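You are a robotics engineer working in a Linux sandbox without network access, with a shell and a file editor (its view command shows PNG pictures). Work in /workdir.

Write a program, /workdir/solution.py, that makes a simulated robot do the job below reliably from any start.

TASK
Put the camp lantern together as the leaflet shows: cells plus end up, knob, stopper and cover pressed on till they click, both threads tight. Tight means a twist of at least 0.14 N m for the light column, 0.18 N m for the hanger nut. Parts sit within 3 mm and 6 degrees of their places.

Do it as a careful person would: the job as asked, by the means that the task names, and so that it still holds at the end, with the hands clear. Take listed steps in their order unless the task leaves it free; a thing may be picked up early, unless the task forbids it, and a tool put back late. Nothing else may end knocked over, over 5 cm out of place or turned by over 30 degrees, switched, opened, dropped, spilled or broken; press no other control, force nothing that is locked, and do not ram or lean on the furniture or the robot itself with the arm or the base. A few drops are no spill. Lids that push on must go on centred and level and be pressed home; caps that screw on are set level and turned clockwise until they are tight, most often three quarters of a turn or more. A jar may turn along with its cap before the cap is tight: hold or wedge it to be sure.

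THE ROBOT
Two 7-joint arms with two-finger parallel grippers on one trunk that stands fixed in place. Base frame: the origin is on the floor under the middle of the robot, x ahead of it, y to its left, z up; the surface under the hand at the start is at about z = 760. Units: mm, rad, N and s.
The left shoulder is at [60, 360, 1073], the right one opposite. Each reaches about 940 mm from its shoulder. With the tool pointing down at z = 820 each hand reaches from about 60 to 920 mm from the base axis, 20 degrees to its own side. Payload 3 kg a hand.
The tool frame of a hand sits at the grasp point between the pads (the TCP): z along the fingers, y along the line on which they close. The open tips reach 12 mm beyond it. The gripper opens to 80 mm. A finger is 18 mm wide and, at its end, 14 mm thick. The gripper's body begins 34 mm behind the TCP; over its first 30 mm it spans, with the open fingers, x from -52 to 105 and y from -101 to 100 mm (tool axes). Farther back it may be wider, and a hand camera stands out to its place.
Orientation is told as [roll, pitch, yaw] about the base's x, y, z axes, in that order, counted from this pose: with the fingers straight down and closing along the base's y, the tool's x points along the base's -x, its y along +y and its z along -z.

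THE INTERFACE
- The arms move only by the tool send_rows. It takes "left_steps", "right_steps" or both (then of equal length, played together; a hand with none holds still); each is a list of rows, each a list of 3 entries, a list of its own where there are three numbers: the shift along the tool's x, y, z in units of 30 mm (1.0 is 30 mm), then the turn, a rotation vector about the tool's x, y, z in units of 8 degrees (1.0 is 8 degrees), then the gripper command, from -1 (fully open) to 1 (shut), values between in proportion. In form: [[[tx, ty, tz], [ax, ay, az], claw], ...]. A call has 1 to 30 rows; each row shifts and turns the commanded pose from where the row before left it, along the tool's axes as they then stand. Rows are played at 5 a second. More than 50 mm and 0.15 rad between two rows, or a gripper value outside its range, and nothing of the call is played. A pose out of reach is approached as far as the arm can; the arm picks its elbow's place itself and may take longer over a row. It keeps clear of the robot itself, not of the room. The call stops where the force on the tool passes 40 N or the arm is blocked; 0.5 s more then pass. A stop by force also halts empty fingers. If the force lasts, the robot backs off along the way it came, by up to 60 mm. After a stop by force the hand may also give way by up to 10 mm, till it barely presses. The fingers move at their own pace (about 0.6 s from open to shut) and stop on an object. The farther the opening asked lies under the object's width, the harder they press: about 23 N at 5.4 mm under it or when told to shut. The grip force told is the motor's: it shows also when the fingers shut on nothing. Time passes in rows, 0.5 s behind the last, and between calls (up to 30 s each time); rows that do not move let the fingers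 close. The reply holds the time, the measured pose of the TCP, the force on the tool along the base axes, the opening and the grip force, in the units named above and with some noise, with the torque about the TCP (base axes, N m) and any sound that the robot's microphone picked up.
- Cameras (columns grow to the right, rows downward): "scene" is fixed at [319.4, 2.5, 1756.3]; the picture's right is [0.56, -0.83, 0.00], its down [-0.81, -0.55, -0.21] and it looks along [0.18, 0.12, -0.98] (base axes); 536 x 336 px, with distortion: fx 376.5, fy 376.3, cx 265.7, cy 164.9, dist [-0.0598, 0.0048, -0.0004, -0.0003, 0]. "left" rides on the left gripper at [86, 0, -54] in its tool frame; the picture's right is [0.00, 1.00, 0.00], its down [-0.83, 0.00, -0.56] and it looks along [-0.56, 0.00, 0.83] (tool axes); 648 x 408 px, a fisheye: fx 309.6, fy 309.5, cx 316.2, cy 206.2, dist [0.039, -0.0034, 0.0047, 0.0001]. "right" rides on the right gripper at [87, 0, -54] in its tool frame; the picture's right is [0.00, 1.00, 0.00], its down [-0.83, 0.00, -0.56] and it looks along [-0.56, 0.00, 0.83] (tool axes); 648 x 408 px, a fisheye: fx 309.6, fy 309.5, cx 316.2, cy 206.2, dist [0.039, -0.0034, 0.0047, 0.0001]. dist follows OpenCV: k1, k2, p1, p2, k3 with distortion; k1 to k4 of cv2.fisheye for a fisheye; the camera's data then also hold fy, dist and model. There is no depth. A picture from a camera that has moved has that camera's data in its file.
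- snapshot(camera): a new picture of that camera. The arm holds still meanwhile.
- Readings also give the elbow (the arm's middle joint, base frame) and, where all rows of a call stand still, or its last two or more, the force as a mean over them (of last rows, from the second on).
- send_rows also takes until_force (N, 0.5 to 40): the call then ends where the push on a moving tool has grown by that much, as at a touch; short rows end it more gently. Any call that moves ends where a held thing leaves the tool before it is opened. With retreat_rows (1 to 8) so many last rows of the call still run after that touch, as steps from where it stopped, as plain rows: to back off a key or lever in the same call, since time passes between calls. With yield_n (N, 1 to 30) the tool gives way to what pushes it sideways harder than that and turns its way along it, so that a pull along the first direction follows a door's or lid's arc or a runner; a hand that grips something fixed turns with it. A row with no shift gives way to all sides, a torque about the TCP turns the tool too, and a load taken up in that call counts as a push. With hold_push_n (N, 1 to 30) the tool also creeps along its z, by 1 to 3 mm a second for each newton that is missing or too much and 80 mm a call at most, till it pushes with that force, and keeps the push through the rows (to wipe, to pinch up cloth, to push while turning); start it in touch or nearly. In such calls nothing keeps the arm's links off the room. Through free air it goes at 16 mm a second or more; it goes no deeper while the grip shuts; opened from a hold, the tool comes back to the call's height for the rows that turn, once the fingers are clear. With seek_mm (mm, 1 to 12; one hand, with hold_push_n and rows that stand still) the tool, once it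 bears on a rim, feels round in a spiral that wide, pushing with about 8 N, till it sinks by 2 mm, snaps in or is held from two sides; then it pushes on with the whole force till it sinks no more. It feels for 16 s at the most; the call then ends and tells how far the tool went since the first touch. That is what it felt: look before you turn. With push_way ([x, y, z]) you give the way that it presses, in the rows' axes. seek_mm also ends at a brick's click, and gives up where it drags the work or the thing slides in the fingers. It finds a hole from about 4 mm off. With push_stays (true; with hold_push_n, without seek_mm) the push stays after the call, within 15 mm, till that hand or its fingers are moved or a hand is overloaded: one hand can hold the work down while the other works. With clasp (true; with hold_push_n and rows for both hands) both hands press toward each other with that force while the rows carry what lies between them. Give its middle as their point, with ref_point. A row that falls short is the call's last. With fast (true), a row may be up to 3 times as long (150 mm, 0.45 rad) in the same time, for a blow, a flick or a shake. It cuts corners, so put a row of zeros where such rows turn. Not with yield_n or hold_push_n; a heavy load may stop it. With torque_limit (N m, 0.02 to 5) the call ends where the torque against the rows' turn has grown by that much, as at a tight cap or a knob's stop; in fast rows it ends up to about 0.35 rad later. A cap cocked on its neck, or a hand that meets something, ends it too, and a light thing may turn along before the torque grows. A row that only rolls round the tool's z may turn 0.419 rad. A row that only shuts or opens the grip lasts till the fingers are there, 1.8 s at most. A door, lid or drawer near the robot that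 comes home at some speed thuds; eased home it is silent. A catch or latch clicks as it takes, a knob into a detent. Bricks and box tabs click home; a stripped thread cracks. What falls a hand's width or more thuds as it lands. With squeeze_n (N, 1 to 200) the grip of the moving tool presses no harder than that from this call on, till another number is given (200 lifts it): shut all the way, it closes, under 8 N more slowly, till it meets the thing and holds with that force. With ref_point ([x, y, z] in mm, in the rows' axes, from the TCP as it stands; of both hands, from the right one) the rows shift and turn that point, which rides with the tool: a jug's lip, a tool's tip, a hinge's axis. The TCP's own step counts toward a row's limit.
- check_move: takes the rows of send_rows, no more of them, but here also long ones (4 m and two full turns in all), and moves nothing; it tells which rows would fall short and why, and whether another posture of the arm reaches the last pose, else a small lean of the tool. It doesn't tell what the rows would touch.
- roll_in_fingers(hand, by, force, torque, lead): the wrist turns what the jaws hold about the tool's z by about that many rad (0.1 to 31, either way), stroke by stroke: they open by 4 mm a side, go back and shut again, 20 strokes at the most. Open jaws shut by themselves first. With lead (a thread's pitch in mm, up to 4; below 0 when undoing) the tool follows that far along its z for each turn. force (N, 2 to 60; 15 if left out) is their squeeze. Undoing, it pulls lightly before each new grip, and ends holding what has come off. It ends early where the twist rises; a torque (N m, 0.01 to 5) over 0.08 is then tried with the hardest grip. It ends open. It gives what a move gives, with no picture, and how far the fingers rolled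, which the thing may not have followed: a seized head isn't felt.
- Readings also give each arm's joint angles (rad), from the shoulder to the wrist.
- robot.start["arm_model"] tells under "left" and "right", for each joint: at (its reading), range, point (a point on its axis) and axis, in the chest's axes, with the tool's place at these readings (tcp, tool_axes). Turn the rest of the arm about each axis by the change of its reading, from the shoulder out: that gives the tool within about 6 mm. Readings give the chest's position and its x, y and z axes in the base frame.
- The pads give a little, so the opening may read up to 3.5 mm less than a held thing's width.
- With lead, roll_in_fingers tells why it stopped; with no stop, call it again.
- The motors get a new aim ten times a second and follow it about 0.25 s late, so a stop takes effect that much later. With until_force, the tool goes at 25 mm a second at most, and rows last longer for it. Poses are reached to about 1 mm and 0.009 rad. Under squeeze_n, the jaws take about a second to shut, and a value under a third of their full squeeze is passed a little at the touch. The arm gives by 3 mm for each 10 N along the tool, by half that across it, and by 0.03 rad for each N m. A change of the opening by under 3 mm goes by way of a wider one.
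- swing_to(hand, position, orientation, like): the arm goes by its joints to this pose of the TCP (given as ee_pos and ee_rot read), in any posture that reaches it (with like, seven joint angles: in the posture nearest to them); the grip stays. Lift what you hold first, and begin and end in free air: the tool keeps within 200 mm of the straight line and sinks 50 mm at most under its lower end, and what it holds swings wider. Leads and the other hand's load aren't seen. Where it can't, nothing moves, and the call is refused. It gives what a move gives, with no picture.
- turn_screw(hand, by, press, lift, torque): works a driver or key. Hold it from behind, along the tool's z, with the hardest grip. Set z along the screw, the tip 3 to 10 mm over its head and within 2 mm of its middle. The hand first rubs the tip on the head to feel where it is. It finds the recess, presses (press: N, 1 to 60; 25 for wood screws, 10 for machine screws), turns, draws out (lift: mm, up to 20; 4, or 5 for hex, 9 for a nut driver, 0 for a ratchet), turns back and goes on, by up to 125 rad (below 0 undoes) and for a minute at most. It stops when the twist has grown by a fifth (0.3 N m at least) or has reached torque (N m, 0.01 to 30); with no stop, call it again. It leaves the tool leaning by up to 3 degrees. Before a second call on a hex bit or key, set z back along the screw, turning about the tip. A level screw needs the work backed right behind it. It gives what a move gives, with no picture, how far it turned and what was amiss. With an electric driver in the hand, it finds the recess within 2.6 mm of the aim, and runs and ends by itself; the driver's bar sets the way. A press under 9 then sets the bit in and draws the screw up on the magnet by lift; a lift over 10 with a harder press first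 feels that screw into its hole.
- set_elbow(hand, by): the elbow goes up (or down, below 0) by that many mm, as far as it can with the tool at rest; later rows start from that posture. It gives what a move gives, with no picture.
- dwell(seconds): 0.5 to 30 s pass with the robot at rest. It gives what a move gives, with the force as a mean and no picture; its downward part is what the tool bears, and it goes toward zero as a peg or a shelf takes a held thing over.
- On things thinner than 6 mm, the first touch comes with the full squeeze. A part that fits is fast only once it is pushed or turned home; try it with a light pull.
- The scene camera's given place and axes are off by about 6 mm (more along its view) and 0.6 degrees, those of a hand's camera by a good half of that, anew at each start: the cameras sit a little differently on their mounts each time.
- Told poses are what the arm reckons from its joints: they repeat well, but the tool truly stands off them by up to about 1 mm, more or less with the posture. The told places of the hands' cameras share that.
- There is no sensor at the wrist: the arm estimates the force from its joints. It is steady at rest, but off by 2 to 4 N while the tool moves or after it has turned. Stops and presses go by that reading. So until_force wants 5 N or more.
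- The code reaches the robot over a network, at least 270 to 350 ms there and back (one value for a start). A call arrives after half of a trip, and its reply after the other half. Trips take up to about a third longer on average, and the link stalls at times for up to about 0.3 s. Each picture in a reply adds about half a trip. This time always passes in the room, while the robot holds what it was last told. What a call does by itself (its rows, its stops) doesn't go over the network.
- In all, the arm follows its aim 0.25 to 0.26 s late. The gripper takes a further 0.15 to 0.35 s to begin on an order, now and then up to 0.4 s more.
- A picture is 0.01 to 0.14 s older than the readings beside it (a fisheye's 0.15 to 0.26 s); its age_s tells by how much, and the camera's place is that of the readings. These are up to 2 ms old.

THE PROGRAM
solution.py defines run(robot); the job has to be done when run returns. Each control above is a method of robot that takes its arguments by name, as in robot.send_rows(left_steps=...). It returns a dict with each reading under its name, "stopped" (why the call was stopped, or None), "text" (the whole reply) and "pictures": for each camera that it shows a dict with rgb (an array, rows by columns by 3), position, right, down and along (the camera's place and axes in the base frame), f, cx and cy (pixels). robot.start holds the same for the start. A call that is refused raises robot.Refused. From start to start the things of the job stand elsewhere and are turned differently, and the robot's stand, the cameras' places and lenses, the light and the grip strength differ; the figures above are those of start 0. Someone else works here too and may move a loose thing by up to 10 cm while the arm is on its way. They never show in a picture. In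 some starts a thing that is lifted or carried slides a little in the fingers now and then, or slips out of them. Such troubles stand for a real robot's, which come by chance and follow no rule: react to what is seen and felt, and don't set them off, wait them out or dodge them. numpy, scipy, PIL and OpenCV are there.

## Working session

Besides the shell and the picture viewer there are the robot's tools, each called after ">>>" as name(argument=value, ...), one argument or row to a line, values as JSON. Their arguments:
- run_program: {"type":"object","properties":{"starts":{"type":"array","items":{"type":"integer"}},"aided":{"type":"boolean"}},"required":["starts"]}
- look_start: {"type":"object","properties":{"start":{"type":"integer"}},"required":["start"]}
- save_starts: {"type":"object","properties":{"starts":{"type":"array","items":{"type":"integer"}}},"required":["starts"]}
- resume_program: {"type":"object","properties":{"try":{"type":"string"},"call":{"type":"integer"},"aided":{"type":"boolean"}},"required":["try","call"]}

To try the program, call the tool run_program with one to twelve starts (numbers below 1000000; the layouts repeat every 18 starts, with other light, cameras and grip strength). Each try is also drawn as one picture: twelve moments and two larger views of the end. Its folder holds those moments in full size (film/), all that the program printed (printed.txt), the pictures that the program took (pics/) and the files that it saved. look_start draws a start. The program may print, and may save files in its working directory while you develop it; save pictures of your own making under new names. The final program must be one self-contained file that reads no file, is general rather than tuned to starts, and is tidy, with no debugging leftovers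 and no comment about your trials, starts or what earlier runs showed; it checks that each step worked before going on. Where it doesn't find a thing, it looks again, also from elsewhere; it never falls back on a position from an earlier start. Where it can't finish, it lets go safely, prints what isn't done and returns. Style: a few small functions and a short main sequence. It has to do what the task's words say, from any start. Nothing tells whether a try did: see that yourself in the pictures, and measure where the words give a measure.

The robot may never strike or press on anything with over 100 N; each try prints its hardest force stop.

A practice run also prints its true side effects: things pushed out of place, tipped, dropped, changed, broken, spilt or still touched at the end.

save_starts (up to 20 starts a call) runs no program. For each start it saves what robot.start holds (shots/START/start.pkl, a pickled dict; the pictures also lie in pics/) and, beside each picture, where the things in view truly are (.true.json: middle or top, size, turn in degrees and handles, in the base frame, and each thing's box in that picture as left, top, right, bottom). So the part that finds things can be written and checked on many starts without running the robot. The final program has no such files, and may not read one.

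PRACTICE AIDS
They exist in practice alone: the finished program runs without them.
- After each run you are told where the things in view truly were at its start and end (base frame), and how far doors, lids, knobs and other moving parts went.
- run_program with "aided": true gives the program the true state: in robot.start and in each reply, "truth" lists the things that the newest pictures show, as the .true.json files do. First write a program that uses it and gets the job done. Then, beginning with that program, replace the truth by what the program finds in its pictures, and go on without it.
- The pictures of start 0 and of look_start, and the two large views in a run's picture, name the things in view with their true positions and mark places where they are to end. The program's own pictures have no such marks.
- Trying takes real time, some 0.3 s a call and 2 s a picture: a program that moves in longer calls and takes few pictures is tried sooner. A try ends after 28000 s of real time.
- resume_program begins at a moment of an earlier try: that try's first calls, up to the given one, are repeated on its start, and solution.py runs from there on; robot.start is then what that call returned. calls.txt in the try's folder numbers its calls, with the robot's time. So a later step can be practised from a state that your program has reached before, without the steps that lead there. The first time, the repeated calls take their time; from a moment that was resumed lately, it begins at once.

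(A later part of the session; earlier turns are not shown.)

```bash
cd /workdir && ls && cat build.sh && wc -l src/* && cat src/a_head* src/b_shapes* src/d_arm*
```

```text
__pycache__
build.sh
d0000_hold_rod.pkl
d0000_track.pkl
det.py
det.sh
dev.py
ex.py
exp.py
found
lantern.py
lib0.py
m0left.pkl
m1.py
m2.py
m3.py
m4.py
m5.py
mont.py
mounts.pkl
o1.txt
o2.txt
pics
queue.txt
runs
shots
solution.py
solution_cap.py
src
src_bak1
start0
survey.txt
t1.py
t10.py
t2.py
t3.py
t4.py
t5.py
t6.py
t7.py
t8.py
t9.py
v
vis0.py
wrap.py
#!/bin/bash
cd /workdir; cat src/[a-z]_*.py | sed -e :a -e '/^\n*$/{$d;N;ba' -e '}' > lantern.py
   81 src/a_head.py
  194 src/b_shapes.py
  160 src/c_view.py
  120 src/d_arm.py
  220 src/e_scan.py
  196 src/f_plan.py
  202 src/g_bench.py
  231 src/h_work.py
   66 src/i_main.py
 1470 total
"""Put the camp lantern together as its leaflet shows.

The hand cameras find each part and fit a solid model to its edges. Grasps are chosen so
that the hand clears everything around, every part is measured again in the fingers above
its place, and every step is checked by feel and by sight before the next one begins.
Lengths are in mm, angles in degrees, poses are 4 x 4 matrices in the robot's base frame.
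"""
import re
from collections import namedtuple
from contextlib import suppress
from functools import lru_cache
from itertools import product

import cv2
import numpy as np
from numpy.linalg import inv, norm
from scipy import ndimage
from scipy.spatial.transform import Rotation


class Trouble(Exception):
    """A step did not work out."""


# ---------------------------------------------------------------- poses

UP = np.array([0.0, 0.0, 1.0])


def shift(x=0.0, y=0.0, z=0.0):
    pose = np.eye(4)
    pose[:3, 3] = x, y, z
    return pose


def turn(x=0.0, y=0.0, z=0.0):
    """The pose that is turned by this rotation vector."""
    pose = np.eye(4)
    pose[:3, :3] = Rotation.from_rotvec([x, y, z], degrees=True).as_matrix()
    return pose


def nudge(step):
    """The pose for a step of three shifts and three turns."""
    return shift(*step[:3]) @ turn(*step[3:])


def step_of(pose):
    return np.r_[pose[:3, 3], Rotation.from_matrix(pose[:3, :3]).as_rotvec(degrees=True)]


def apply(pose, points):
    """Points carried by a pose, or by each of a stack of poses."""
    moved = np.asarray(points, float) @ np.swapaxes(pose[..., :3, :3], -1, -2)
    return moved + (pose[:3, 3] if pose.ndim == 2 else pose[:, None, :3, 3])


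def place_of(pose):
    return pose[..., :3, 3].copy()


def unit(vectors):
    return vectors / (norm(vectors, axis=-1, keepdims=True) + 1e-9)


def bearing(vector):
    return np.degrees(np.arctan2(vector[..., 1], vector[..., 0]))


def wrap(angle, period=360.0):
    return (angle + period / 2) % period - period / 2


def lean_of(pose):
    """The angle between the z axis of a pose and the vertical."""
    return np.degrees(np.arccos(np.clip(pose[..., 2, 2], -1, 1)))


FINGERS_DOWN = turn(y=180)


# ---------------------------------------------------------------- shapes

# An upright prism: middle x, y, half sides a, b, corner radius r, from z0 to z1, edges rounded by e.
Solid = namedtuple("Solid", "x y a b r z0 z1 e")
# Solids; rims: further outlines in their top faces, such as holes; bulk: room taken by what has no fixed outline.
Shape = namedtuple("Shape", "solids rims bulk", defaults=[(), ()])
CORNERS = ((1, 1), (-1, 1), (-1, -1), (1, -1))


def disc(r, z0, z1=None, x=0.0, y=0.0, e=0.0):
    return Solid(x, y, r, r, r, z0, z0 if z1 is None else z1, e)


def box(a, b, z0, z1=None, x=0.0, y=0.0, r=0.2, e=0.0):
    return Solid(x, y, a, b, r, z0, z0 if z1 is None else z1, e)


WELLS = [(21.0 * i, 21.0 * j) for i, j in CORNERS]
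ROD_HOLES = [(33.0 * i, 33.0 * j) for i, j in CORNERS]
PIN, SLOT = (-22.0, -63.0), (22.0, -63.0)

SHAPES = {
    "base": Shape((box(46, 46, 0, 30, r=4), box(42.2, 42.2, 30, 38, r=2.3, e=1), box(42, 16, 0, 22, y=-62),
                   disc(2.6, 22, 31, *PIN)),
                  (*(disc(9.75, 38, 38, *at) for at in WELLS), box(6.4, 3.85, 22, 22, *SLOT))),
    "knob": Shape((disc(10, 0, 14.5, e=0.2),), (disc(8.5, 16),)),
    "stopper": Shape((box(5.8, 3.1, 0, 7.3), box(9.9, 7, 7.3, 21, r=2, e=1.6))),
    "cell": Shape((disc(9.1, 0, 65, e=1),), (disc(7.2, 65),)),
    "cover": Shape((box(46, 46, 0, 58, r=4.5, e=0.7), disc(24.5, 58, 71.8, e=1)),
                   (disc(9, 71.8), *(disc(5.2, 58, 58, *at) for at in ROD_HOLES))),
    "column": Shape((disc(8, 0, 7.5), disc(13.3, 7.5, 22, e=1.5), disc(10, 22, 66), disc(3.8, 66, 93.5))),
    "globe": Shape((disc(28.5, 0, 74),), (disc(25.2, 74),)),
    "rod": Shape((disc(5, 0, 85, e=0.5),)),
    "roof": Shape((box(46, 46, 0, 12.7, r=4.3, e=0.3), disc(16.7, 12.7, 25, e=0.3)), (disc(4.4, 25),)),
    "nut": Shape((disc(14, 0, 15, e=0.9),), (), (disc(11, 15, 34),)),
}

BEIGE, TEAL, PURPLE, RED, ORANGE = (165, 145, 115), (48, 98, 90), (105, 55, 125), (200, 78, 62), (230, 129, 56)
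WHITE, CREAM, GREY, STEEL, DARK = (230, 220, 205), (172, 154, 112), (168, 158, 145), (120, 104, 75), (63, 58, 50)
# Heights at which a part can be held (the best first), its width there, the angle after which it looks the same,
# and some points in it with the colours that show there.
Kind = namedtuple("Kind", "grips width period spots")
KINDS = {
    "cover": Kind((72,), 49, 90, {(0, 0, 10): TEAL}),
    "base": Kind((), 92, 360, {(0, -70, 14): TEAL}),
    "roof": Kind((29,), 33.4, 90, {(0, 0, 5): TEAL}),
    "globe": Kind((72, 55, 37), 57, 15, {}),
    "cell": Kind((58, 45, 30, 15), 18.2, 15, {(0, 0, z): PURPLE for z in (40, 25, 8, 52)} | {(0, 0, 65): WHITE}),
    "stopper": Kind((21, 14), 19.8, 180, {(0, 0, 14): RED}),
    "knob": Kind((20, 10), 20, 15, {(0, 0, 8): ORANGE}),
    "column": Kind((63, 50, 35), 20, 15, {(0, 0, 45): CREAM, (0, 0, 85): GREY}),
    "nut": Kind((18.5, 9), 28, 15, {(0, 0, 6): DARK, (0, 0, 31): GREY}),
    "rod": Kind((79, 62, 42), 10, 15, {(0, 0, 50): STEEL, (0, 0, 85): WHITE}),
}

# Where a part sits in the lantern, how far above that it meets its guide, and what holds it.
Step = namedtuple("Step", "name seat guide hold")
LEAFLET = (
    Step("knob", shift(*PIN, 22), 9, "click"),
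    Step("stopper", shift(*SLOT, 14.7), 7.3, "click"),
    *(Step("cell", shift(*well, 6), 32, "weight") for well in WELLS),
    Step("cover", shift(z=30), 8, "click"),
    Step("column", shift(z=94.3), 7.5, "thread"),
    Step("globe", shift(z=88), 14, "weight"),
    *(Step("rod", shift(*hole, 76), 12, "weight") for hole in ROD_HOLES),
    Step("roof", shift(z=154), 34, "weight"),
    Step("nut", shift(z=179), 9, "thread"),
)


def lantern_shape(steps):
    """The base with the parts of these steps in their seats."""
    fields = [list(field) for field in SHAPES["base"]]
    for step in steps:
        x, y, z = place_of(step.seat)
        for field, solids in zip(fields, SHAPES[step.name]):
            field += [s._replace(x=s.x + x, y=s.y + y, z0=s.z0 + z, z1=s.z1 + z) for s in solids]
    return Shape(*map(tuple, fields))


def height_of(shape):
    return max(solid.z1 for solid in shape.solids)


def gripper(opening):
    """The fingers and the body of a hand, in its tool frame."""
    half = opening / 2
    fingers = [solid for side in (-1, 1) for solid in (
        box(9.2, 7.5, -7, 12, y=side * (half + 7.5)),
        box(10, 6.5, -15, -7, y=side * (half + 14)),
        box(11, 8.5, -34, -15, y=side * (half + 18)))]
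    return (*fingers, box(21, 103, -112, -34))


CAMERA = np.array([86.0, 0.0, -54.0])
CAMERAS_AND_WRIST = (box(12, 16, -86, -45, x=-43), box(21, 13, -88, -49, x=92), box(30, 6, -104, -72, x=50),
                     disc(48, -260, -104))


@lru_cache(maxsize=None)
def outline(solid, gap):
    """Points about a gap apart round the cross-section of a solid, and their outward normals."""
    core = np.array(CORNERS + CORNERS[:1]) * [solid.a - solid.r, solid.b - solid.r]
    points, angles = [], []
    for k in range(4):
        count = round(solid.r * np.pi / 2 / min(gap, 0.3 * solid.r + 0.6))
        angles += [90 * (k + (i + 0.5) / count) for i in range(count)]
        points += [core[k]] * count
        count = int(np.ceil(norm(core[k + 1] - core[k]) / gap))
        angles += [90 * (k + 1)] * count
        points += [core[k] + (core[k + 1] - core[k]) * (i + 0.5) / count for i in range(count)]
    normals = np.c_[np.cos(np.radians(angles)), np.sin(np.radians(angles)), np.zeros(len(angles))]
    return np.c_[np.array(points) + [solid.x, solid.y], normals[:, 2]] + solid.r * normals, normals


def hull(solid):
    """Points round the bottom and the top of a solid."""
    return np.vstack([outline(solid, 9.0)[0] + z * UP for z in (solid.z0, solid.z1)])


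def hull_of(shape):
    return np.vstack([hull(solid) for solid in shape.solids + shape.bulk])


@lru_cache(maxsize=None)
def hand_points(opening):
    """Points on a hand, in its tool frame, with a little room to spare round all but the fingers."""
    *fingers, body = gripper(opening)
    bulky = [s._replace(a=s.a + 2, b=s.b + 2, z1=s.z1 + 3) for s in (body, *CAMERAS_AND_WRIST)]
    points = []
    for s in fingers + bulky:
        points += [outline(s, 10.0)[0] + z * UP for z in np.arange(s.z1, max(s.z0, s.z1 - 80), -25)]
        points += [outline(s._replace(a=s.a - inset, b=s.b - inset, r=max(s.r - inset, 0.2)), 10.0)[0] + s.z1 * UP
                   for inset in range(9, int(min(s.a, s.b)), 9)]
    return np.vstack(points)


FACETS = np.r_[[[np.cos(a), np.sin(a), 0] for a in np.arange(12) * np.pi / 12], [UP]]


def screened(solids, eye, points, grow=0.0):
    """Which points lie behind one of the solids, as seen from the eye."""
    along = (points - eye) @ FACETS.T
    along[np.abs(along) < 1e-9] = 1e-9
    hidden = np.zeros(len(points), bool)
    for s in solids:
        half = np.abs(FACETS[:, :2]) @ [s.a - s.r, s.b - s.r] + s.r + grow
        half[-1] = (s.z1 - s.z0) / 2 + grow
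        middle = FACETS @ ([s.x, s.y, (s.z0 + s.z1) / 2] - eye)
        near, far = (middle - half) / along, (middle + half) / along
        enter, leave = np.minimum(near, far).max(1), np.maximum(near, far).min(1)
        hidden |= (enter < leave) & (enter < 1) & (leave > 0)
    return hidden


def edges(shape, eye, gap=2.0):
    """Points on those edges of a shape that face the eye, and the way each edge runs."""
    points, ways = [], []
    for solid in shape.solids + shape.rims:
        ring, normals = outline(solid, gap)
        for z, side in {solid.z0: -1, solid.z1: 1}.items():
            sight = eye - ring - z * UP
            out, over = (sight * normals).sum(1), side * sight[:, 2]
            slant = np.where(out * over < 0, np.arctan2(abs(out), abs(over)), np.pi / 4)[:, None]
            inset = (1 - np.cos(slant)) * normals + (1 - np.sin(slant)) * side * UP
            facing = (out > 0) | (over > 0)
            points.append((ring + z * UP - solid.e * inset)[facing])
            ways.append(np.cross(UP, normals)[facing])
        heights = np.arange(solid.z0 + gap / 2, solid.z1, gap)
        core = np.array(CORNERS) * [solid.a - solid.r, solid.b - solid.r] + [solid.x, solid.y]
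        to_core = (core - eye[:2]) @ [1, 1j]
        for side in (-1, 1) if len(heights) and abs(to_core).min() > solid.r * 1.2 else ():
            graze = to_core * np.exp(1j * side * np.arcsin(solid.r / abs(to_core)))
            k = np.argmax(side * np.angle(graze * to_core.mean().conjugate()))
            touch = side * 1j * solid.r * graze[k] / abs(graze[k])
            points.append(np.r_[core[k] + [touch.real, touch.imag], 0] + heights[:, None] * UP)
            ways.append(np.tile(UP, (len(heights), 1)))
    points, ways = np.vstack(points), np.vstack(ways)
    seen = ~screened(shape.solids, eye, points, -0.4 - max(solid.e for solid in shape.solids) / 2)
    return points[seen], ways[seen]


def depth_in(solids, points):
    """How deep points lie in the solids; outside of them, minus their distance."""
    depth = np.full(points.shape[:-1], -np.inf)
    for s in solids:
        dx, dy = np.abs(points[..., 0] - s.x) - s.a + s.r, np.abs(points[..., 1] - s.y) - s.b + s.r
        side = np.hypot(np.maximum(dx, 0), np.maximum(dy, 0)) + np.minimum(np.maximum(dx, dy), 0) - s.r
        top = np.maximum(s.z0 - points[..., 2], points[..., 2] - s.z1)
        outside = np.hypot(np.maximum(side, 0), np.maximum(top, 0)) + np.minimum(np.maximum(side, top), 0)
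        depth = np.maximum(depth, -outside)
    return depth


# ---------------------------------------------------------------- the arms

FULL_GRIP = 200


class Arm:
    """An arm with its hand and its camera. `part` is what it holds, `held` the pose of that in the tool frame."""

    def __init__(self, robot, side, sounds):
        self.robot, self.side, self.sounds, self.sign = robot, side, sounds, {"left": 1, "right": -1}[side]
        self.shoulder = np.array([60.0, 360.0 * self.sign, 1073.0])
        self.rest = shift(330, 560 * self.sign, 1100) @ FINGERS_DOWN
        self.mount, self.calibrated, self.failed = np.eye(4), False, []
        self.claw, self.part, self.held = -1.0, None, None
        self.note(robot.start)

    def note(self, reply):
        def reading(name):
            return reply[f"{self.side}_{name}"]
        angles = Rotation.from_euler("xyz", reading("ee_rot")).as_rotvec(degrees=True)
        self.pose = shift(*reading("ee_pos")) @ turn(*angles) @ FINGERS_DOWN
        self.width, self.push, self.twist = reading("width"), reading("ft_force")[2], reading("ft_torque")[2]
        self.wrist = self.sign * (np.degrees(reading("joint angles")[6]) + 45)
        self.halted = bool(reply["stopped"]) or "out of reach" in reply["text"]
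        self.sounds += re.findall("snap|pop", str(reply.get("heard")))

    def easy_heading(self, place):
        """The heading of the tool at which the wrist is in the middle of its range."""
        return bearing(place - self.shoulder) - 45 * self.sign

    def roll(self, pose):
        """How far the wrist is turned from the middle of its range."""
        return wrap(heading_of(pose) - self.easy_heading(place_of(pose)))

    def split(self, pose):
        """A pose as six numbers that can be blended: place, lean, and heading within the wrist's range."""
        lean = unit(np.cross(-UP, pose[:3, 2])) * lean_of(pose @ FINGERS_DOWN)
        return np.r_[place_of(pose), lean[:2], self.easy_heading(place_of(pose)) + self.roll(pose)]

    def strain(self, pose):
        """How near a pose is to the limits of arm and wrist: 0 is easy, 1 is out of reach."""
        x, y, z = (inv(pose) @ np.r_[self.shoulder, 1]).T[:3]
        stretch = np.hypot(np.hypot(x, y) - 88, z + 207)
        across = -self.sign * pose[..., 1, 3] / 380
        return np.max([(stretch - 600) / 112, (abs(self.roll(pose)) - 90) / 60, across], 0).clip(0)

    def effort(self, *poses):
        """The cost of reaching all these poses: more near one that has failed, infinite out of reach."""
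        strain = np.max([self.strain(pose) for pose in poses], 0)
        misses = sum(norm((poses[0] - failed)[..., :3, :] * [60, 60, 60, 1], axis=(-2, -1)) < 30 for failed in self.failed)
        return np.where(strain < 0.93, 4 * strain ** 3 + 5 * misses, np.inf)

    def path(self, start, goal, stride):
        """The poses on the way to a goal, a row apart."""
        first, way = self.split(start), self.split(goal) - self.split(start)
        count = int(max(norm(way[:3]) / stride, (norm(way[3:5]) + abs(way[5])) / 8.4)) + 1
        blends = first + np.outer(np.arange(1, count + 1) / count, way)
        return [shift(*blend[:3]) @ turn(*blend[3:5]) @ turn(z=blend[5]) @ FINGERS_DOWN for blend in blends]

    def play(self, steps, **options):
        """Play steps in the tool frame as rows, in as many calls as it takes. False if they were stopped."""
        rows = [[(step[:3] / 30).tolist(), (step[3:] / 8).tolist(), self.claw] for step in steps]
        for first in range(0, len(rows), 30):
            try:
                self.note(self.robot.send_rows(**{self.side + "_steps": rows[first:first + 30]}, **options))
            except self.robot.Refused as refusal:
                raise Trouble(f"a move was refused: {refusal}") from refusal
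            if self.part and self.claw > 0.9 and self.width < 0.55 * KINDS[self.part.name].width - 2:
                name, self.part = self.part.name, None
                raise Trouble(f"the {name} is not in the fingers")
            if self.halted:
                return False
        return True

    def feel(self, goal, force, stride=5.0):
        """Move toward a goal till the push grows by a force. True if it got there untouched."""
        poses = [self.pose] + self.path(self.pose, goal, stride)
        return self.play([step_of(inv(here) @ there) for here, there in zip(poses, poses[1:])], until_force=force)

    def move(self, *goals, stride=48.0):
        """Move through free air."""
        poses = [self.pose]
        for goal in goals:
            poses += self.path(poses[-1], goal, stride)
        if not self.play([step_of(inv(here) @ there) for here, there in zip(poses, poses[1:])]):
            self.failed.append(goals[-1])
            raise Trouble(f"the {self.side} hand was stopped on its way")

    def rise(self, height, stride=30.0):
        self.move(shift(z=height) @ self.pose, stride=stride)

    def spin(self, angle, pace=23.5):
        """Turn clockwise about the tool's own axis, by so many degrees a row."""
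        count = int(abs(angle) / pace) + 1
        self.play([np.array([0, 0, 0, 0, 0, angle / count])] * count)

    def stand(self, count=1, **options):
        self.play([np.zeros(6)] * count, **options)

    def open(self, width):
        self.claw = 1 - min(width, 80) / 40
        self.stand()

    def shut(self, force=FULL_GRIP):
        self.claw = 1.0
        self.stand(3, squeeze_n=force)

    def look(self):
        picture = self.robot.snapshot(camera=self.side)["pictures"][self.side]
        return View(picture, self.mount, [(gripper(self.width), self.pose)])


def heading_of(tool):
    m = tool @ FINGERS_DOWN
    return np.degrees(np.arctan2(m[..., 1, 0] - m[..., 0, 1], m[..., 0, 0] + m[..., 1, 1]))


def sight(point, heading, pitch, distance):
    """The pose of the tool from which its camera looks at a point."""
    return shift(*point) @ turn(z=heading) @ turn(y=pitch) @ FINGERS_DOWN @ shift(*np.array([0.56, 0, -0.83]) * distance - CAMERA)
```

```bash
cd /workdir && cat src/h_work* src/i_main*
```

```text
# ---------------------------------------------------------------- the work

THREAD_TRAVEL, STROKE = 4.2, 285
# How high a threaded part is held, the twist that counts as tight (N m), and a grip (N) that slips at well over that.
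THREADS = {"column": (69, 0.14, 24), "nut": (19, 0.18, 19)}
# The parts by which the lantern can be pressed together.
PRESSERS = ("knob", "stopper", "cover", "globe", "roof")


def take(bench, plan):
    """Look at a part from two sides, grip it and lift it. False if the look shows that the plan must change."""
    arm, part, opening = plan.arm, plan.part, opening_for(plan.part.name)
    tool = part.pose @ plan.grip
    side = -np.sign(arm.roll(tool) or 1)
    views = peek(bench, arm, part.middle, heading_of(tool) + side * np.array([65, -65, 95, -95, 40, -40]), subject=part)
    if not part.upright:
        views += peek(bench, arm, part.middle, bearing(part.pose[:2, 2]) + np.array([0, 180, 25, 205, -25, 155]), -20, subject=part)
    height = max(bench.relief().rise(tool, hand_points(width), 18) for width in (80, 10)) + 20
    travel(bench, arm, shift(z=height) @ tool)
    measure(bench, part, views + [arm.look()])
    tool, turned = part.pose @ plan.grip, norm(step_of(inv(tool) @ part.pose @ plan.grip)[3:])
    if turned > 20 or not np.isfinite(bench.relief(but=part).crowding(tool[None], opening)[0] + arm.effort(tool)):
        return False
    arm.claw = 1 - opening / 40
    arm.move(shift(z=height - 8) @ tool)
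    arm.move(shift(z=height - 12) @ tool)
    if not arm.feel(tool, 9) and arm.pose[2, 3] > tool[2, 3] + 3:
        arm.failed.append(tool)
        raise Trouble(f"the hand met something on its way to the {part.name}")
    arm.part = part
    arm.shut()
    arm.held = nudge(step_of(inv(arm.pose) @ tool) * [1, 0, 1, 0, 1, 0]) @ inv(plan.grip)
    arm.rise(24, stride=8)
    return True


def offset(arm, seat):
    """Where the held part is, seen from its seat."""
    return place_of(inv(seat) @ arm.pose @ arm.held)


def line_up(arm, seat, height):
    """Bring the held part to rest just so high over its seat."""
    for more in (2, 1, 0.5, 0):
        arm.move(seat @ shift(z=height + more) @ inv(arm.held), stride=10)
        if norm(offset(arm, seat)[:2]) < 0.3:
            break


def enter(arm, seat, guide, depth, on_rim):
    """Lower the held part into its guide, down to a depth over its seat.
    Each time that it lands on the rim, try next where the guide is then likeliest to be."""
    spots, misses, height = grid(3, 3, 0, 0, 0, 0, pitch=0.25)[:, :3], [], guide + 1.5
    for count in range(18):
        hope = np.exp(-norm(spots, axis=1) ** 2 / 2.5)
        for miss in misses:
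            hope *= 1 - 0.9 * np.exp(-norm((spots + place_of(seat - miss @ arm.held))[:, :2], axis=1) ** 2 / 0.6)
        aim = shift(*spots[hope.argmax()]) @ seat
        line_up(arm, aim, height)
        for force in (5, 8):
            arm.feel(aim @ shift(z=depth) @ inv(arm.held), force, stride=4)
            if offset(arm, aim)[2] < max(depth, 0) + 1.8:
                return
            if offset(arm, aim)[2] > guide - 3:
                break
        misses.append(arm.pose)
        seat = on_rim() if count % 4 == 0 else seat
        height = offset(arm, seat)[2] + 2.5
        arm.rise(5, stride=8)
    arm.failed.append(seat @ inv(arm.held))
    arm.rise(guide + 5, stride=8)
    raise Trouble(f"the {arm.part.name} does not go in")


def click(bench, arm):
    """Press till the catch is heard, if need be once more from higher up, then ease off to a light push."""
    for count in range(14):
        if bench.sounds[-1:] == ["snap"] or (arm.push > 18 and count > 6):
            break
        arm.rise(9 if arm.push > 18 else -1.5, stride=5)
    arm.rise(0.3 * (arm.push - 3))
    return bench.sounds[-1:] == ["snap"]


def let_go(bench, arm, name):
    """Open the fingers, rise clear and look back."""
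    arm.part = None
    arm.open(opening_for(name))
    clear = bench.relief().rise(arm.pose, hand_points(80), 18) + 30
    arm.move(shift(z=15) @ arm.pose, stride=8)
    arm.rise(max(clear, 70) - 15)
    arm.open(80)
    return arm.look()


def inspect(bench, arm, view):
    """How high over its seat the newest part is. If it is not there, it no longer counts as put in."""
    step, lantern, views = LEAFLET[bench.done - 1], bench.lantern, [view]
    shape, heights = SHAPES[step.name], np.outer(np.arange(-2, step.guide + 3, 0.5), [0, 0, 1, 0, 0, 0])
    for _ in range(2):
        track(bench, views)
        seat = lantern.pose @ step.seat
        screens = [(lantern_shape(LEAFLET[:bench.done - 1]).solids, lantern.pose), *screens_of(bench.loose)]
        pose = refit(shape, seat, views, seat, [0.5, 0.5, 2, 0.5, 0.5, 1], screens, heights).pose
        if evidence(shape, pose, views, screens) > 0.1:
            return (inv(seat) @ pose)[2, 3]
        views += peek(bench, arm, place_of(seat), heading_of(arm.pose) + np.array([60, -60, 100, -100]))
    bench.count_in(-1)
    raise Trouble(f"the {step.name} is not in its place")


def fit(bench, plan, step):
    """Bring the held part to its seat, press it home if it clicks, let go and check it."""
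    arm, part, lantern = plan.arm, plan.part, bench.lantern
    place, lift, views = inv(lantern.pose) @ plan.goal, lift_for(bench, step), []

    def sight_in():
        views.append(arm.look())
        check_hold(bench, arm, views[-1])
        track(bench, views[-2:])
        return lantern.pose @ place

    travel(bench, arm, hover_pose(part.name, plan.goal @ inv(arm.held), lift))
    seat = sight_in()
    arm.move(seat @ shift(z=lift) @ inv(arm.held), stride=25)
    arm.feel(seat @ shift(z=step.guide + 5) @ inv(arm.held), 9)
    if step.hold == "click":
        bench.sounds.clear()
    enter(arm, sight_in(), step.guide, {"click": 0.5, "weight": -1.2, "thread": THREAD_TRAVEL + 0.2}[step.hold], sight_in)
    if step.hold == "click" and not click(bench, arm):
        bench.sounds.clear()
        raise Trouble(f"the {part.name} does not click")
    if step.name in PRESSERS and bench.sprung:
        click(bench, arm)
    bench.loose.remove(part)
    bench.count_in(1)
    bench.grips[step.name] = arm, place @ plan.grip
    height = inspect(bench, arm, let_go(bench, arm, step.name))
    if height > 2.5 + THREAD_TRAVEL * bench.slack:
        print(f"The {part.name} is not home yet.")
        part.pose = lantern.pose @ place @ shift(z=height)
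        bench.loose.append(part)
        bench.count_in(-1)


def revisit(bench, arm, name, grip):
    """Look at the lantern and bring the open fingers round one of its parts. `grip` is in the lantern's frame."""
    arm.claw = -1.0
    travel(bench, arm, shift(z=50) @ bench.lantern.pose @ grip)
    track(bench, [arm.look()])
    arm.open(opening_for(name))
    arm.held = inv(grip)
    if not arm.feel(shift(z=4) @ bench.lantern.pose @ grip, 9) and offset(arm, bench.lantern.pose)[2] > 7:
        raise Trouble(f"the hand met something on its way to the {name}")
    line_up(arm, bench.lantern.pose, -1)


def press_home(bench):
    """Press a catch that has sprung open till it clicks again."""
    name = [step.name for step in LEAFLET[:bench.done] if step.name in PRESSERS][-1]
    arm, grip = bench.grips[name]
    revisit(bench, arm, name, grip)
    arm.shut(5)
    arm.shut()
    clicked = click(bench, arm)
    track(bench, [let_go(bench, arm, name)])
    if not clicked:
        raise Trouble(f"the catch under the {name} does not click")


def mean_twist(arm):
    """The twist on the wrist over a few small clockwise steps."""
    return np.mean([(arm.spin(3.9), arm.twist)[1] for _ in range(6)])


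def screw(bench):
    """Run the newest part down its thread with a grip so light that it slips at the end, then twist it tight, slowly."""
    step = LEAFLET[bench.done - 1]
    (height, needed, force), (arm, grip) = THREADS[step.name], bench.grips[step.name]
    revisit(bench, arm, step.name, step.seat @ shift(z=height) @ turn(z=heading_of(grip)) @ FINGERS_DOWN)

    def reach_back(wrist):
        arm.open(opening_for(step.name))
        arm.spin(arm.wrist - wrist)

    for strokes in (4, 1, 3):
        for _ in range(strokes):
            reach_back(145)
            arm.shut(4.5)
            arm.spin(STROKE)
        reach_back(60)
        idle = mean_twist(arm)
        arm.shut(4.5)
        arm.shut(force)
        arm.rise(-0.8)
        arm.spin(32, pace=4)
        if tight := mean_twist(arm) - idle > 0.6 * needed:
            break
    if inspect(bench, arm, let_go(bench, arm, step.name)) > 2.5 + 3 * bench.sprung or not tight:
        raise Trouble(f"the {step.name} is not tight")
    bench.slack = False


def set_down(bench, arm, goal):
    """Set the held part down at a pose on the bench."""
    part = arm.part
    travel(bench, arm, shift(z=45) @ goal @ inv(arm.held))
    check_hold(bench, arm, arm.look())
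    arm.move(shift(z=20) @ goal @ inv(arm.held), stride=15)
    arm.feel(shift(z=-4) @ goal @ inv(arm.held), 5, stride=3)
    part.pose = straightened(part.shape, arm.pose @ arm.held)
    return let_go(bench, arm, part.name)


def draw_base(bench, plan):
    """Set the fingertips into two wells of the base and draw it to a better place."""
    arm, base = plan.arm, bench.lantern
    views = peek(bench, arm, base.middle, arm.easy_heading(base.middle) + np.array([0, 30, -30]), -12, 220)
    travel(bench, arm, shift(z=70) @ base.pose @ plan.grip)
    base.pose = locate(base, views + [arm.look()], screens_of(bench.loose), 7.5)
    track(bench, views + [arm.look()])
    arm.open(HOOK_OPENING)
    arm.held = inv(plan.grip)
    arm.move(shift(z=12) @ base.pose @ plan.grip, stride=25)
    line_up(arm, base.pose, 5)
    arm.feel(base.pose @ plan.grip, 6, stride=2)
    arm.feel(shift(*plan.goal[:2, 3], base.pose[2, 3]) @ turn(z=bearing(plan.goal[:2, 0])) @ plan.grip, 18)
    base.pose = straightened(base.shape, arm.pose @ arm.held)
    arm.rise(80)
    arm.open(80)
    track(bench, [arm.look()])
# ---------------------------------------------------------------- the job

def left_to_do(bench):
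    return ([f"tighten the {LEAFLET[bench.done - 1].name}"] * bench.slack + ["press the catch home"] * bench.sprung
            + [f"put in the {step.name}" for step in LEAFLET[bench.done:]])


def advance(bench):
    """Make one move toward the finished lantern. Round the bare column, the cover is pressed home with the globe."""
    if bench.slack:
        return screw(bench)
    if bench.sprung and LEAFLET[bench.done - 1].name != "column":
        return press_home(bench)
    step = LEAFLET[bench.done]
    plan = next_move(bench, step)
    if not take(bench, plan):
        return
    if norm(place_of(plan.goal - bench.lantern.pose @ step.seat)) < 1:
        fit(bench, plan, step)
    else:
        measure(bench, plan.part, [set_down(bench, plan.arm, plan.goal)])


def put_away(bench, arm):
    """Set the held part down where it came from, or else on a free spot."""
    part = arm.part
    spots = free_spots(bench, part, [place_of(bench.lantern.pose)])
    goals = np.array([part.pose] + [shift(*spot) @ turn(z=spin) for spot in spots for spin in range(0, 360, 45)])
    tools = goals @ inv(arm.held)
    costs = arm.effort(tools) + bench.relief(but=part).crowding(tools, opening_for(part.name))
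    costs[0] = 50 if bench.racks[cell_of(part.middle)] or part.pose[2, 3] > MAT + 20 else 0
    set_down(bench, arm, goals[costs.argmin()])


def back_off(bench):
    """Put away what a hand holds, and lift both hands clear."""
    for arm in bench.arms:
        with suppress(Trouble):
            if arm.part:
                put_away(bench, arm)
        with suppress(Trouble):
            if arm.part:
                arm.feel(shift(z=-300) @ arm.pose, 6)
            arm.part = None
            arm.open(arm.width + 8)
            fly(bench, arm, arm.rest)


def run(robot):
    bench, troubles, known = Bench(robot), 0, False
    for _ in range(4 * len(LEAFLET)):
        try:
            if not known:
                survey(bench)
                known = True
                if bench.done == 0 and troubles < 3 and (plan := plan_drawing(bench)).arm:
                    draw_base(bench, plan)
            advance(bench)
        except Trouble as trouble:
            print(f"Trouble: {trouble}.")
            troubles, known = troubles + 1, False
            back_off(bench)
        if not left_to_do(bench) or troubles > 7:
            break
    back_off(bench)
    print("Not done: " + ", ".join(left_to_do(bench)) if left_to_do(bench) else "The lantern is put together.")
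```

```bash
cd /workdir && cat src/g_bench* && cat wrap.py ex.py
```

```text
# ---------------------------------------------------------------- the bench

class Bench:
    """The arms, and what is known of the things before them."""

    def __init__(self, robot):
        self.sounds, self.working = [], None
        self.arms = [Arm(robot, side, self.sounds) for side in ("left", "right")]
        self.ground, self.mat, self.racks = np.full(CELLS, MAT + 110, np.float32), None, None
        self.lantern, self.loose, self.done, self.slack = None, [], 0, False
        self.surveys, self.ghosts, self.grips = 0, [], {}

    @property
    def sprung(self):
        """Whether a catch has come open, to judge by the last sound."""
        return self.sounds[-1:] == ["pop"]

    def count_in(self, more):
        """Count one more part as put in, or one less."""
        self.done += more
        self.lantern.shape = lantern_shape(LEAFLET[:self.done])
        self.slack = more > 0 and LEAFLET[self.done - 1].hold == "thread"
        if more < 0 and LEAFLET[self.done].hold == "click":
            self.sounds.clear()

    def parts(self, but=None):
        return [part for part in (self.lantern, *self.loose) if part not in (None, but)]

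    def relief(self, but=None):
        return Relief(self.ground, self.parts(but))


def fly(bench, arm, goal):
    """Go to a pose over the top of all that is on the way."""
    points = hand_points(round(arm.width))
    if arm.part:
        points = np.vstack([points, apply(arm.held, hull_of(arm.part.shape))])
    way = np.array([arm.pose] + arm.path(arm.pose, goal, 36))
    floor = way[:, 2, 3] + bench.relief(but=arm.part).rise(way, points, 18) + 25
    heights = np.maximum(way[:, 2, 3], ndimage.maximum_filter1d(floor, 3))
    way[:, 2, 3] = np.minimum(np.maximum.accumulate(heights), np.maximum.accumulate(heights[::-1])[::-1])
    arm.move(way[0], *way, way[-1], goal)


def travel(bench, arm, goal):
    """Go to a pose, with the other arm out of the way."""
    for other in bench.arms:
        if other is not arm and norm(place_of(other.pose) - place_of(other.rest)) > 20:
            fly(bench, other, other.rest)
    bench.working = arm
    fly(bench, arm, goal)


def peek(bench, arm, point, headings, pitch=0, distance=190, subject=None):
    """Look at a point from one of the headings, as nearly as reach and room allow."""
    options = list(product(enumerate(headings), (0, -12, -24, -36, 15)))
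    poses = np.array([sight(point, heading, pitch + more, distance) for (_, heading), more in options])
    lifts = (bench.relief().rise(poses, hand_points(80), 18) + 25).clip(0)
    poses[:, 2, 3] += lifts
    costs = arm.effort(poses) / 2 + lifts / 80 + [rank / 4 + abs(more) / 30 for (rank, _), more in options]
    for k, eye in enumerate(apply(poses, [CAMERA])[:, 0]) if subject else ():
        corners = apply(subject.pose, hull_of(subject.shape))[::3]
        costs[k] += 3 * np.any([screened(solids, apply(inv(pose), eye), apply(inv(pose), corners))
                                for solids, pose in screens_of(bench.parts(but=subject))], 0).mean()
    if not np.isfinite(costs.min()):
        return []
    arm.claw = -1.0
    travel(bench, arm, poses[costs.argmin()])
    return [arm.look()]


def calibrate(bench, arm, part, views):
    """Find how the camera sits on its mount, from views all round a large part."""
    point, close = apply(part.pose, part.shape.solids[0].z1 * UP), []
    for heading, pitch in ((100, 0), (35, 25), (-30, -5), (-100, 15)):
        heading = arm.easy_heading(point) + heading * arm.sign
        close += peek(bench, arm, point, (heading, heading - 20, heading + 20), pitch, 200)
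    if len(close) < 3 or fit_mount(part.shape, part.pose, close + views).support < 0.6:
        arm.mount[:] = np.eye(4)
        raise Trouble(f"the {arm.side} camera could not be calibrated on the {part.name}")
    arm.calibrated = True


def take_stock(bench, views, names):
    """Find the lantern and the loose parts of these kinds. True if none is missing."""
    scan, parts, complete = Scan(views), [], True
    for name in names:
        count = sum(step.name == name for step in LEAFLET[bench.done:]) + (name == "base")
        shape = lantern_shape(LEAFLET[:bench.done]) if name == "base" else SHAPES[name]
        last_seen = [part.pose for part in bench.parts() if part.name == name and part not in bench.ghosts]
        found = scan.find(name, shape, count, parts, "rod" in names and name != "base", last_seen) if count else []
        found.sort(key=lambda entry: 0.1 * sum(ghost.name == name and norm(ghost.middle - entry[1].middle) < 10
                                               for ghost in bench.ghosts) - entry[0])
        parts += [part for _, part in found[:count]]
        complete &= len(found) >= count
    for part in parts:
        part.pose = straightened(part.shape, part.pose)
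    bench.lantern = next((part for part in parts if part.name == "base"), None)
    bench.loose = [part for part in parts if part is not bench.lantern]
    bench.mat = scan.mat
    if "rod" in names:
        slim = [part for part in parts if part.name in ("cell", "rod")]
        bench.racks = grown(heights_of(slim), 12) > 0 if bench.racks is None else bench.racks
        bench.ground = scan.ground(parts)
    return complete


def sweep(bench, arm):
    """Views of an arm's half of the bench, each time from other places."""
    x, y, heading = ((0, 0, 0), (70, 40, 25), (-60, 70, -25), (40, -50, 0))[bench.surveys % 4]
    spots = [(690, 300), (690, 60), (460, 60), (460, 300)]
    return [view for ahead, aside in spots
            for view in peek(bench, arm, (ahead + x, 30 + arm.sign * (aside + y), MAT), (heading * arm.sign, 0), 12, 340)]


def survey(bench):
    """Look over the whole bench and find everything; look again from elsewhere while something is missing."""
    views = []
    for _ in range(3):
        for arm in sorted(bench.arms, key=lambda arm: arm is not bench.working):
            views += sweep(bench, arm)
        bench.surveys += 1
        if not all(arm.calibrated for arm in bench.arms):
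            take_stock(bench, views, ("cover", "base", "roof"))
            for arm in bench.arms[::-1]:
                if not arm.calibrated and bench.parts():
                    part = min(bench.parts(), key=lambda part: norm(part.middle - [520, 300 * arm.sign, MAT]) + 400 * (part is bench.lantern))
                    calibrate(bench, arm, part, [view for view in views if view.mount is arm.mount])
        if take_stock(bench, views, KINDS):
            break
    if not bench.lantern:
        raise Trouble("the lantern's base is not in sight")


def best_attitude(bench, part, views, screens):
    """From afar the stopper looks much the same whichever side is up: try all sides on the close views."""
    shape, spot = part.shape, shift(*part.middle[:2], MAT if bench.mat[cell_of(part.middle)] else TABLE)
    poses = [search(shape, spot @ pose, views, spot, grid(7.5, 7.5, 0, 0, 0, 0, pitch=1.5), screens)
             for upright in (True, False) for pose in attitudes(part.name, shape, upright)]
    poses.sort(key=lambda pose: -evidence(shape, pose, views, screens))
    poses = [locate(Part(part.name, shape, pose), views, screens, 3) for pose in [part.pose] + poses[:6]]
    return max(poses, key=lambda pose: evidence(shape, pose, views, screens))


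def is_reversed(cell, views, screens):
    """Whether the views show a cell's ends the other way round than its pose. Only the minus end is purple."""
    vote = 0
    for view, (z, side) in product(views, ((0, -1), (height_of(cell.shape), 1))):
        ring = apply(cell.pose, outline(disc(3.5, z), 2.0)[0] + z * UP)
        facing = side * cell.pose[:3, 2] @ unit(place_of(view.pose) - ring.mean(0))
        if facing > 0.3 and view.shows(ring, screens).all():
            red, green, blue = np.log(sample(view.rgb, view.project(ring)[None])[0] + 8).T
            vote += side * facing * np.sign(np.median((red + blue) / 2 - green) - 0.12)
    return vote > 0


def measure(bench, part, views):
    """Fit a loose part to close views of it."""
    shape, screens = part.shape, screens_of(bench.parts(but=part))
    pose = best_attitude(bench, part, views, screens) if part.name == "stopper" else locate(part, views, screens, 7.5)
    pose = straightened(shape, pose)
    spread = [3, 3, 3, 1, 1, 3] if lean_of(pose) > 0.5 else [3, 3, 0.25, 0.02, 0.02, 3]
    pose = refine(shape, pose, views, shift(*apply(pose, height_of(shape) / 2 * UP)), spread, screens).pose
    if evidence(shape, pose, views, screens) < 0.15:
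        bench.ghosts.append(part)
        raise Trouble(f"the {part.name} is not where it was seen")
    period = KINDS[part.name].period
    spin = step_of(inv(part.pose) @ pose)[5]
    part.pose = pose @ turn(z=(wrap(spin, period) if period > 15 else 0) - spin)
    if part.name == "cell" and is_reversed(part, views, screens):
        part.pose = part.pose @ shift(z=height_of(shape)) @ turn(x=180)


def track(bench, views):
    """Fit the lantern to close views of it. It may have been pushed or turned a little."""
    lantern, fits = bench.lantern, []
    screens = screens_of(part for part in bench.loose if part is not bench.working.part)
    for spin in (0, -8, 8, -16, 16, -24, -32, -40, -48, -56):
        pose = lantern.pose @ turn(z=spin)
        fits.append(refit(lantern.shape, pose, views, pose, [3, 3, 1, 0.02, 0.02, 3], screens, grid(7.5, 7.5, 3, 0, 0, 4.5, pitch=1.5)))
        if fits[-1].support > 0.6:
            break
    best = max(fits, key=lambda fit: fit.support)
    if best.support < 0.45:
        raise Trouble("the lantern is not where it was seen")
    lantern.pose = best.pose


def check_hold(bench, arm, view):
    """Measure how the held part sits in the fingers. It may have slid or swung."""
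    part, pose = arm.part, arm.pose @ arm.held
    axes, across = arm.pose.copy(), arm.pose[:3, 1]
    axes[:3, 2] = unit(pose[:3, 2] - across * (across @ pose[:3, 2]))
    axes[:3, 0] = np.cross(across, axes[:3, 2])
    swing = np.ptp(hull_of(part.shape), axis=0).max() / 45
    spin = 3 if part.name in ("cover", "roof") else 0.5
    fit = refit(part.shape, pose, [view], axes, [0.35, 0.3, 1, 0.3, swing, spin], screens_of(bench.parts(but=part)),
                grid(0, 0, 9, 0, 0, spin), grid(0, 0, 9, 0, 9, spin), grid(4, 0, 9, 0, 9, spin))
    arm.held = inv(arm.pose) @ fit.pose
    view.screens.append((part.shape.solids, fit.pose))


"""dev wrapper: logs what lantern.py does"""
import sys,time,pickle,os,functools,copy; sys.path.insert(0,'/workdir')
import numpy as np
import lantern as L
from lantern import *
np.set_printoptions(suppress=True,precision=1,linewidth=200)
NAMES={'lantern base':'base','purple cell':'cell','frosted globe':'globe','guard rod':'rod','lantern roof':'roof','dimmer knob':'knob','port stopper':'stopper','battery cover':'cover','light column':'column','hanger nut':'nut'}
S=dict(t=0,n=0,truth=[],dump=0,text='')
def pp(T): return f'{np.round(T[:3,3],1)} y{bearing(T[:2,0]):.1f} l{lean_of(T):.1f}'
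def log(*a): print(f'[{S["n"]} {S["t"]:.0f}s]',*a,flush=True)
class Spy:
    def __init__(s,r): s.r=r;s.start=r.start;s.Refused=r.Refused
    def __getattr__(s,k):
        def call(**kw):
            x=getattr(s.r,k)(**kw);S['n']+=1;S['t']=x.get('time',S['t'])
            if k=='snapshot': S['truth']=x.get('truth',[])
            else: S['text']=x['text'];S['last']=x
            if x.get('heard'): log('   HEARD',x['heard'])
            if x.get('stopped') and 'until_force' not in kw: log('   STOPPED',x['stopped'])
            if 'out of reach' in x['text']: log('   OUT OF REACH')
            return x
        return call
def true_of(part):
    c=[t for t in S['truth'] if NAMES.get(t['name'])==part.name]
    if not c: return ''
    m=apply(part.pose,[0,-16,19]) if part.name=='base' else apply(part.pose,[0,0,17]) if part.name=='nut' else part.middle
    t=min(c,key=lambda t:norm(t['centre']-m));return f'| err {m-t["centre"]} yaw {t["yaw"]} tilt {t["tilt"]}'
def dump(tag,*things):
    S['dump']+=1;pickle.dump(things,open(f'd{S["n"]:04d}_{tag}.pkl','wb'))
def _get(v): d=dict(v.__dict__);d['rgb']=v.rgb.astype(np.uint8);return d
def _set(v,d): v.__dict__.update(d);v.rgb=v.rgb.astype(np.float32)
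View.__getstate__=_get;View.__setstate__=_set
def _aget(a): d=dict(a.__dict__);d['robot']=None;return d
Arm.__getstate__=_aget
def _bget(b):
    d=dict(b.__dict__);d['ground']=(d['ground']-700).clip(0,255).astype(np.uint8);return d
def _bset(b,d): b.__dict__.update(d);b.ground=b.ground.astype(np.float32)+700
Bench.__getstate__=_bget;Bench.__setstate__=_bset
def hook(name,before=None,after=None):
    f=getattr(L,name)
    @functools.wraps(f)
    def g(*a,**k):
        t0=time.process_time();x=before(*a,**k) if before else None
        r=f(*a,**k)
        if after: after(r,x,time.process_time()-t0,*a,**k)
        return r
    setattr(L,name,g)
last={}
hook('evidence',after=lambda r,x,t,*a,**k:last.update(ev=r))
hook('refit',after=lambda r,x,t,*a,**k:last.update(fit=r))
hook('fit_mount',after=lambda r,x,t,sh,p,vs:log('mount',step_of(vs[0].mount).round(2).tolist(),'support %.2f'%r.support,len(vs)))
def stock(r,x,t,b,vs,names):
    log('stock',r,'%.0fs cpu'%t)
    if 'rod' in names:
        dump('stock',b,vs)
        for p in b.parts(): print('      ',p.name,pp(p.pose),'%.2f'%getattr(p,'rated',0))
hook('take_stock',after=stock)
_find=Scan.find
def find(s,*a):
    r=_find(s,*a)
    for q,p in r: p.rated=q
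    return r
Scan.find=find
hook('plan_drawing',after=lambda r,x,t,b:log('drawing',r.arm and (r.arm.side,pp(r.goal)),'%.1f'%r.cost))
def nm(r,x,t,b,step):
    log(f'=== step {b.done} {step.name}: {r.part.name} {pp(r.part.pose)} {r.arm.side} tilt {lean_of(r.grip@FINGERS_DOWN):.0f} -> {pp(r.goal)} cost {r.cost:.1f} ({t:.0f}s)');dump('plan',b)
hook('next_move',after=nm)
def mb(b,p,vs): dump('measure_'+p.name,b,p,vs);return p.pose.copy()
hook('measure',mb,lambda r,x,t,b,p,vs:log('  measure',p.name,pp(p.pose),'moved',step_of(inv(x)@p.pose),'ev %.2f'%last['ev'],true_of(p)))
def tb(b,vs): dump('track',b,vs);return b.lantern.pose.copy()
hook('track',tb,lambda r,x,t,b,vs:log('  track',pp(b.lantern.pose),'moved',step_of(inv(x)@b.lantern.pose),'sup %.2f'%last['fit'].support,true_of(b.lantern)))
def hb(b,a,v): dump('hold_'+a.part.name,b,a,v);return a.held.copy()
def ha(r,x,t,b,a,v):
    q=Part(a.part.name,a.part.shape,a.pose@a.held)
    log('  hold',a.part.name,'tip moved',(a.held-x)[:3,3],'turn',step_of(a.held@inv(x))[3:],'sup %.2f'%last['fit'].support,'w',a.width,true_of(q))
hook('check_hold',hb,ha)
hook('line_up',after=lambda r,x,t,a,seat,h:log('  lined',offset(a,seat)))
_feel=Arm.feel
def feel(a,goal,force,stride=5.0):
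    r=_feel(a,goal,force,stride);log('  feel',force,'free' if r else 'TOUCH','short',(a.pose-goal)[:3,3],'F',np.array(S['last'][a.side+'_ft_force']));return r
Arm.feel=feel
hook('click',after=lambda r,x,t,b,a,*k:log('  click',r,'push',a.push))
hook('mean_twist',after=lambda r,x,t,a:log('  twist %.3f'%r,'wrist %.0f'%a.wrist,'N',S['last'][a.side+'_finger_force'],'push',a.push))
def ib(b,a,v): dump('inspect',b,a,v);return LEAFLET[b.done-1]
def ia(r,step,t,b,a,v):
    q=Part(step.name,SHAPES[step.name],b.lantern.pose@step.seat@shift(z=r))
    log('  inspect',step.name,'height %.1f'%r,'ev %.2f'%last['ev'],'sup %.2f'%last['fit'].support,true_of(q))
hook('inspect',ib,ia)
def sb(b): log('=== screw');dump('screw',b)
hook('screw',sb)
def pb(b): log('=== press_home');dump('press',b)
hook('press_home',pb)
def run(robot): L.run(Spy(robot));log('end')
"""experiment helpers for resumed runs"""
import sys,pickle,os,fcntl; sys.path.insert(0,'/workdir')
import wrap
from wrap import *
import lantern as L
def seed(path,robot):
    b=pickle.load(open('/workdir/'+path,'rb'))[0];spy=Spy(robot)
    for a in b.arms: a.robot=spy;a.note(robot.start)
    S['last']=robot.start;S['t']=robot.start['time']
    return b,spy
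def job():
    with open('/workdir/queue.txt','r+') as f:
        fcntl.flock(f,fcntl.LOCK_EX);l=f.read().split('\n');f.seek(0);f.truncate();f.write('\n'.join(l[1:]))
    print('JOB',l[0]);return l[0].split()
def st(a,tag,ref=None):
    x=S['last'];p=place_of(a.pose) if ref is None else place_of(a.pose)-ref
    log(tag,p,'h%.0f'%heading_of(a.pose),'l%.1f'%lean_of(a.pose@FINGERS_DOWN),'F',np.array(x[a.side+'_ft_force']),'T',x[a.side+'_ft_torque'],'w',a.width,'N',x[a.side+'_finger_force'],(x['stopped'] or '')[:70])
def tr(spy,cam,*names):
    log('     ',[(t['name'][-6:],t['centre'],t['yaw'],t['tilt']) for t in spy.snapshot(camera=cam)['truth'] if any(n in t['name'] for n in names)])
```

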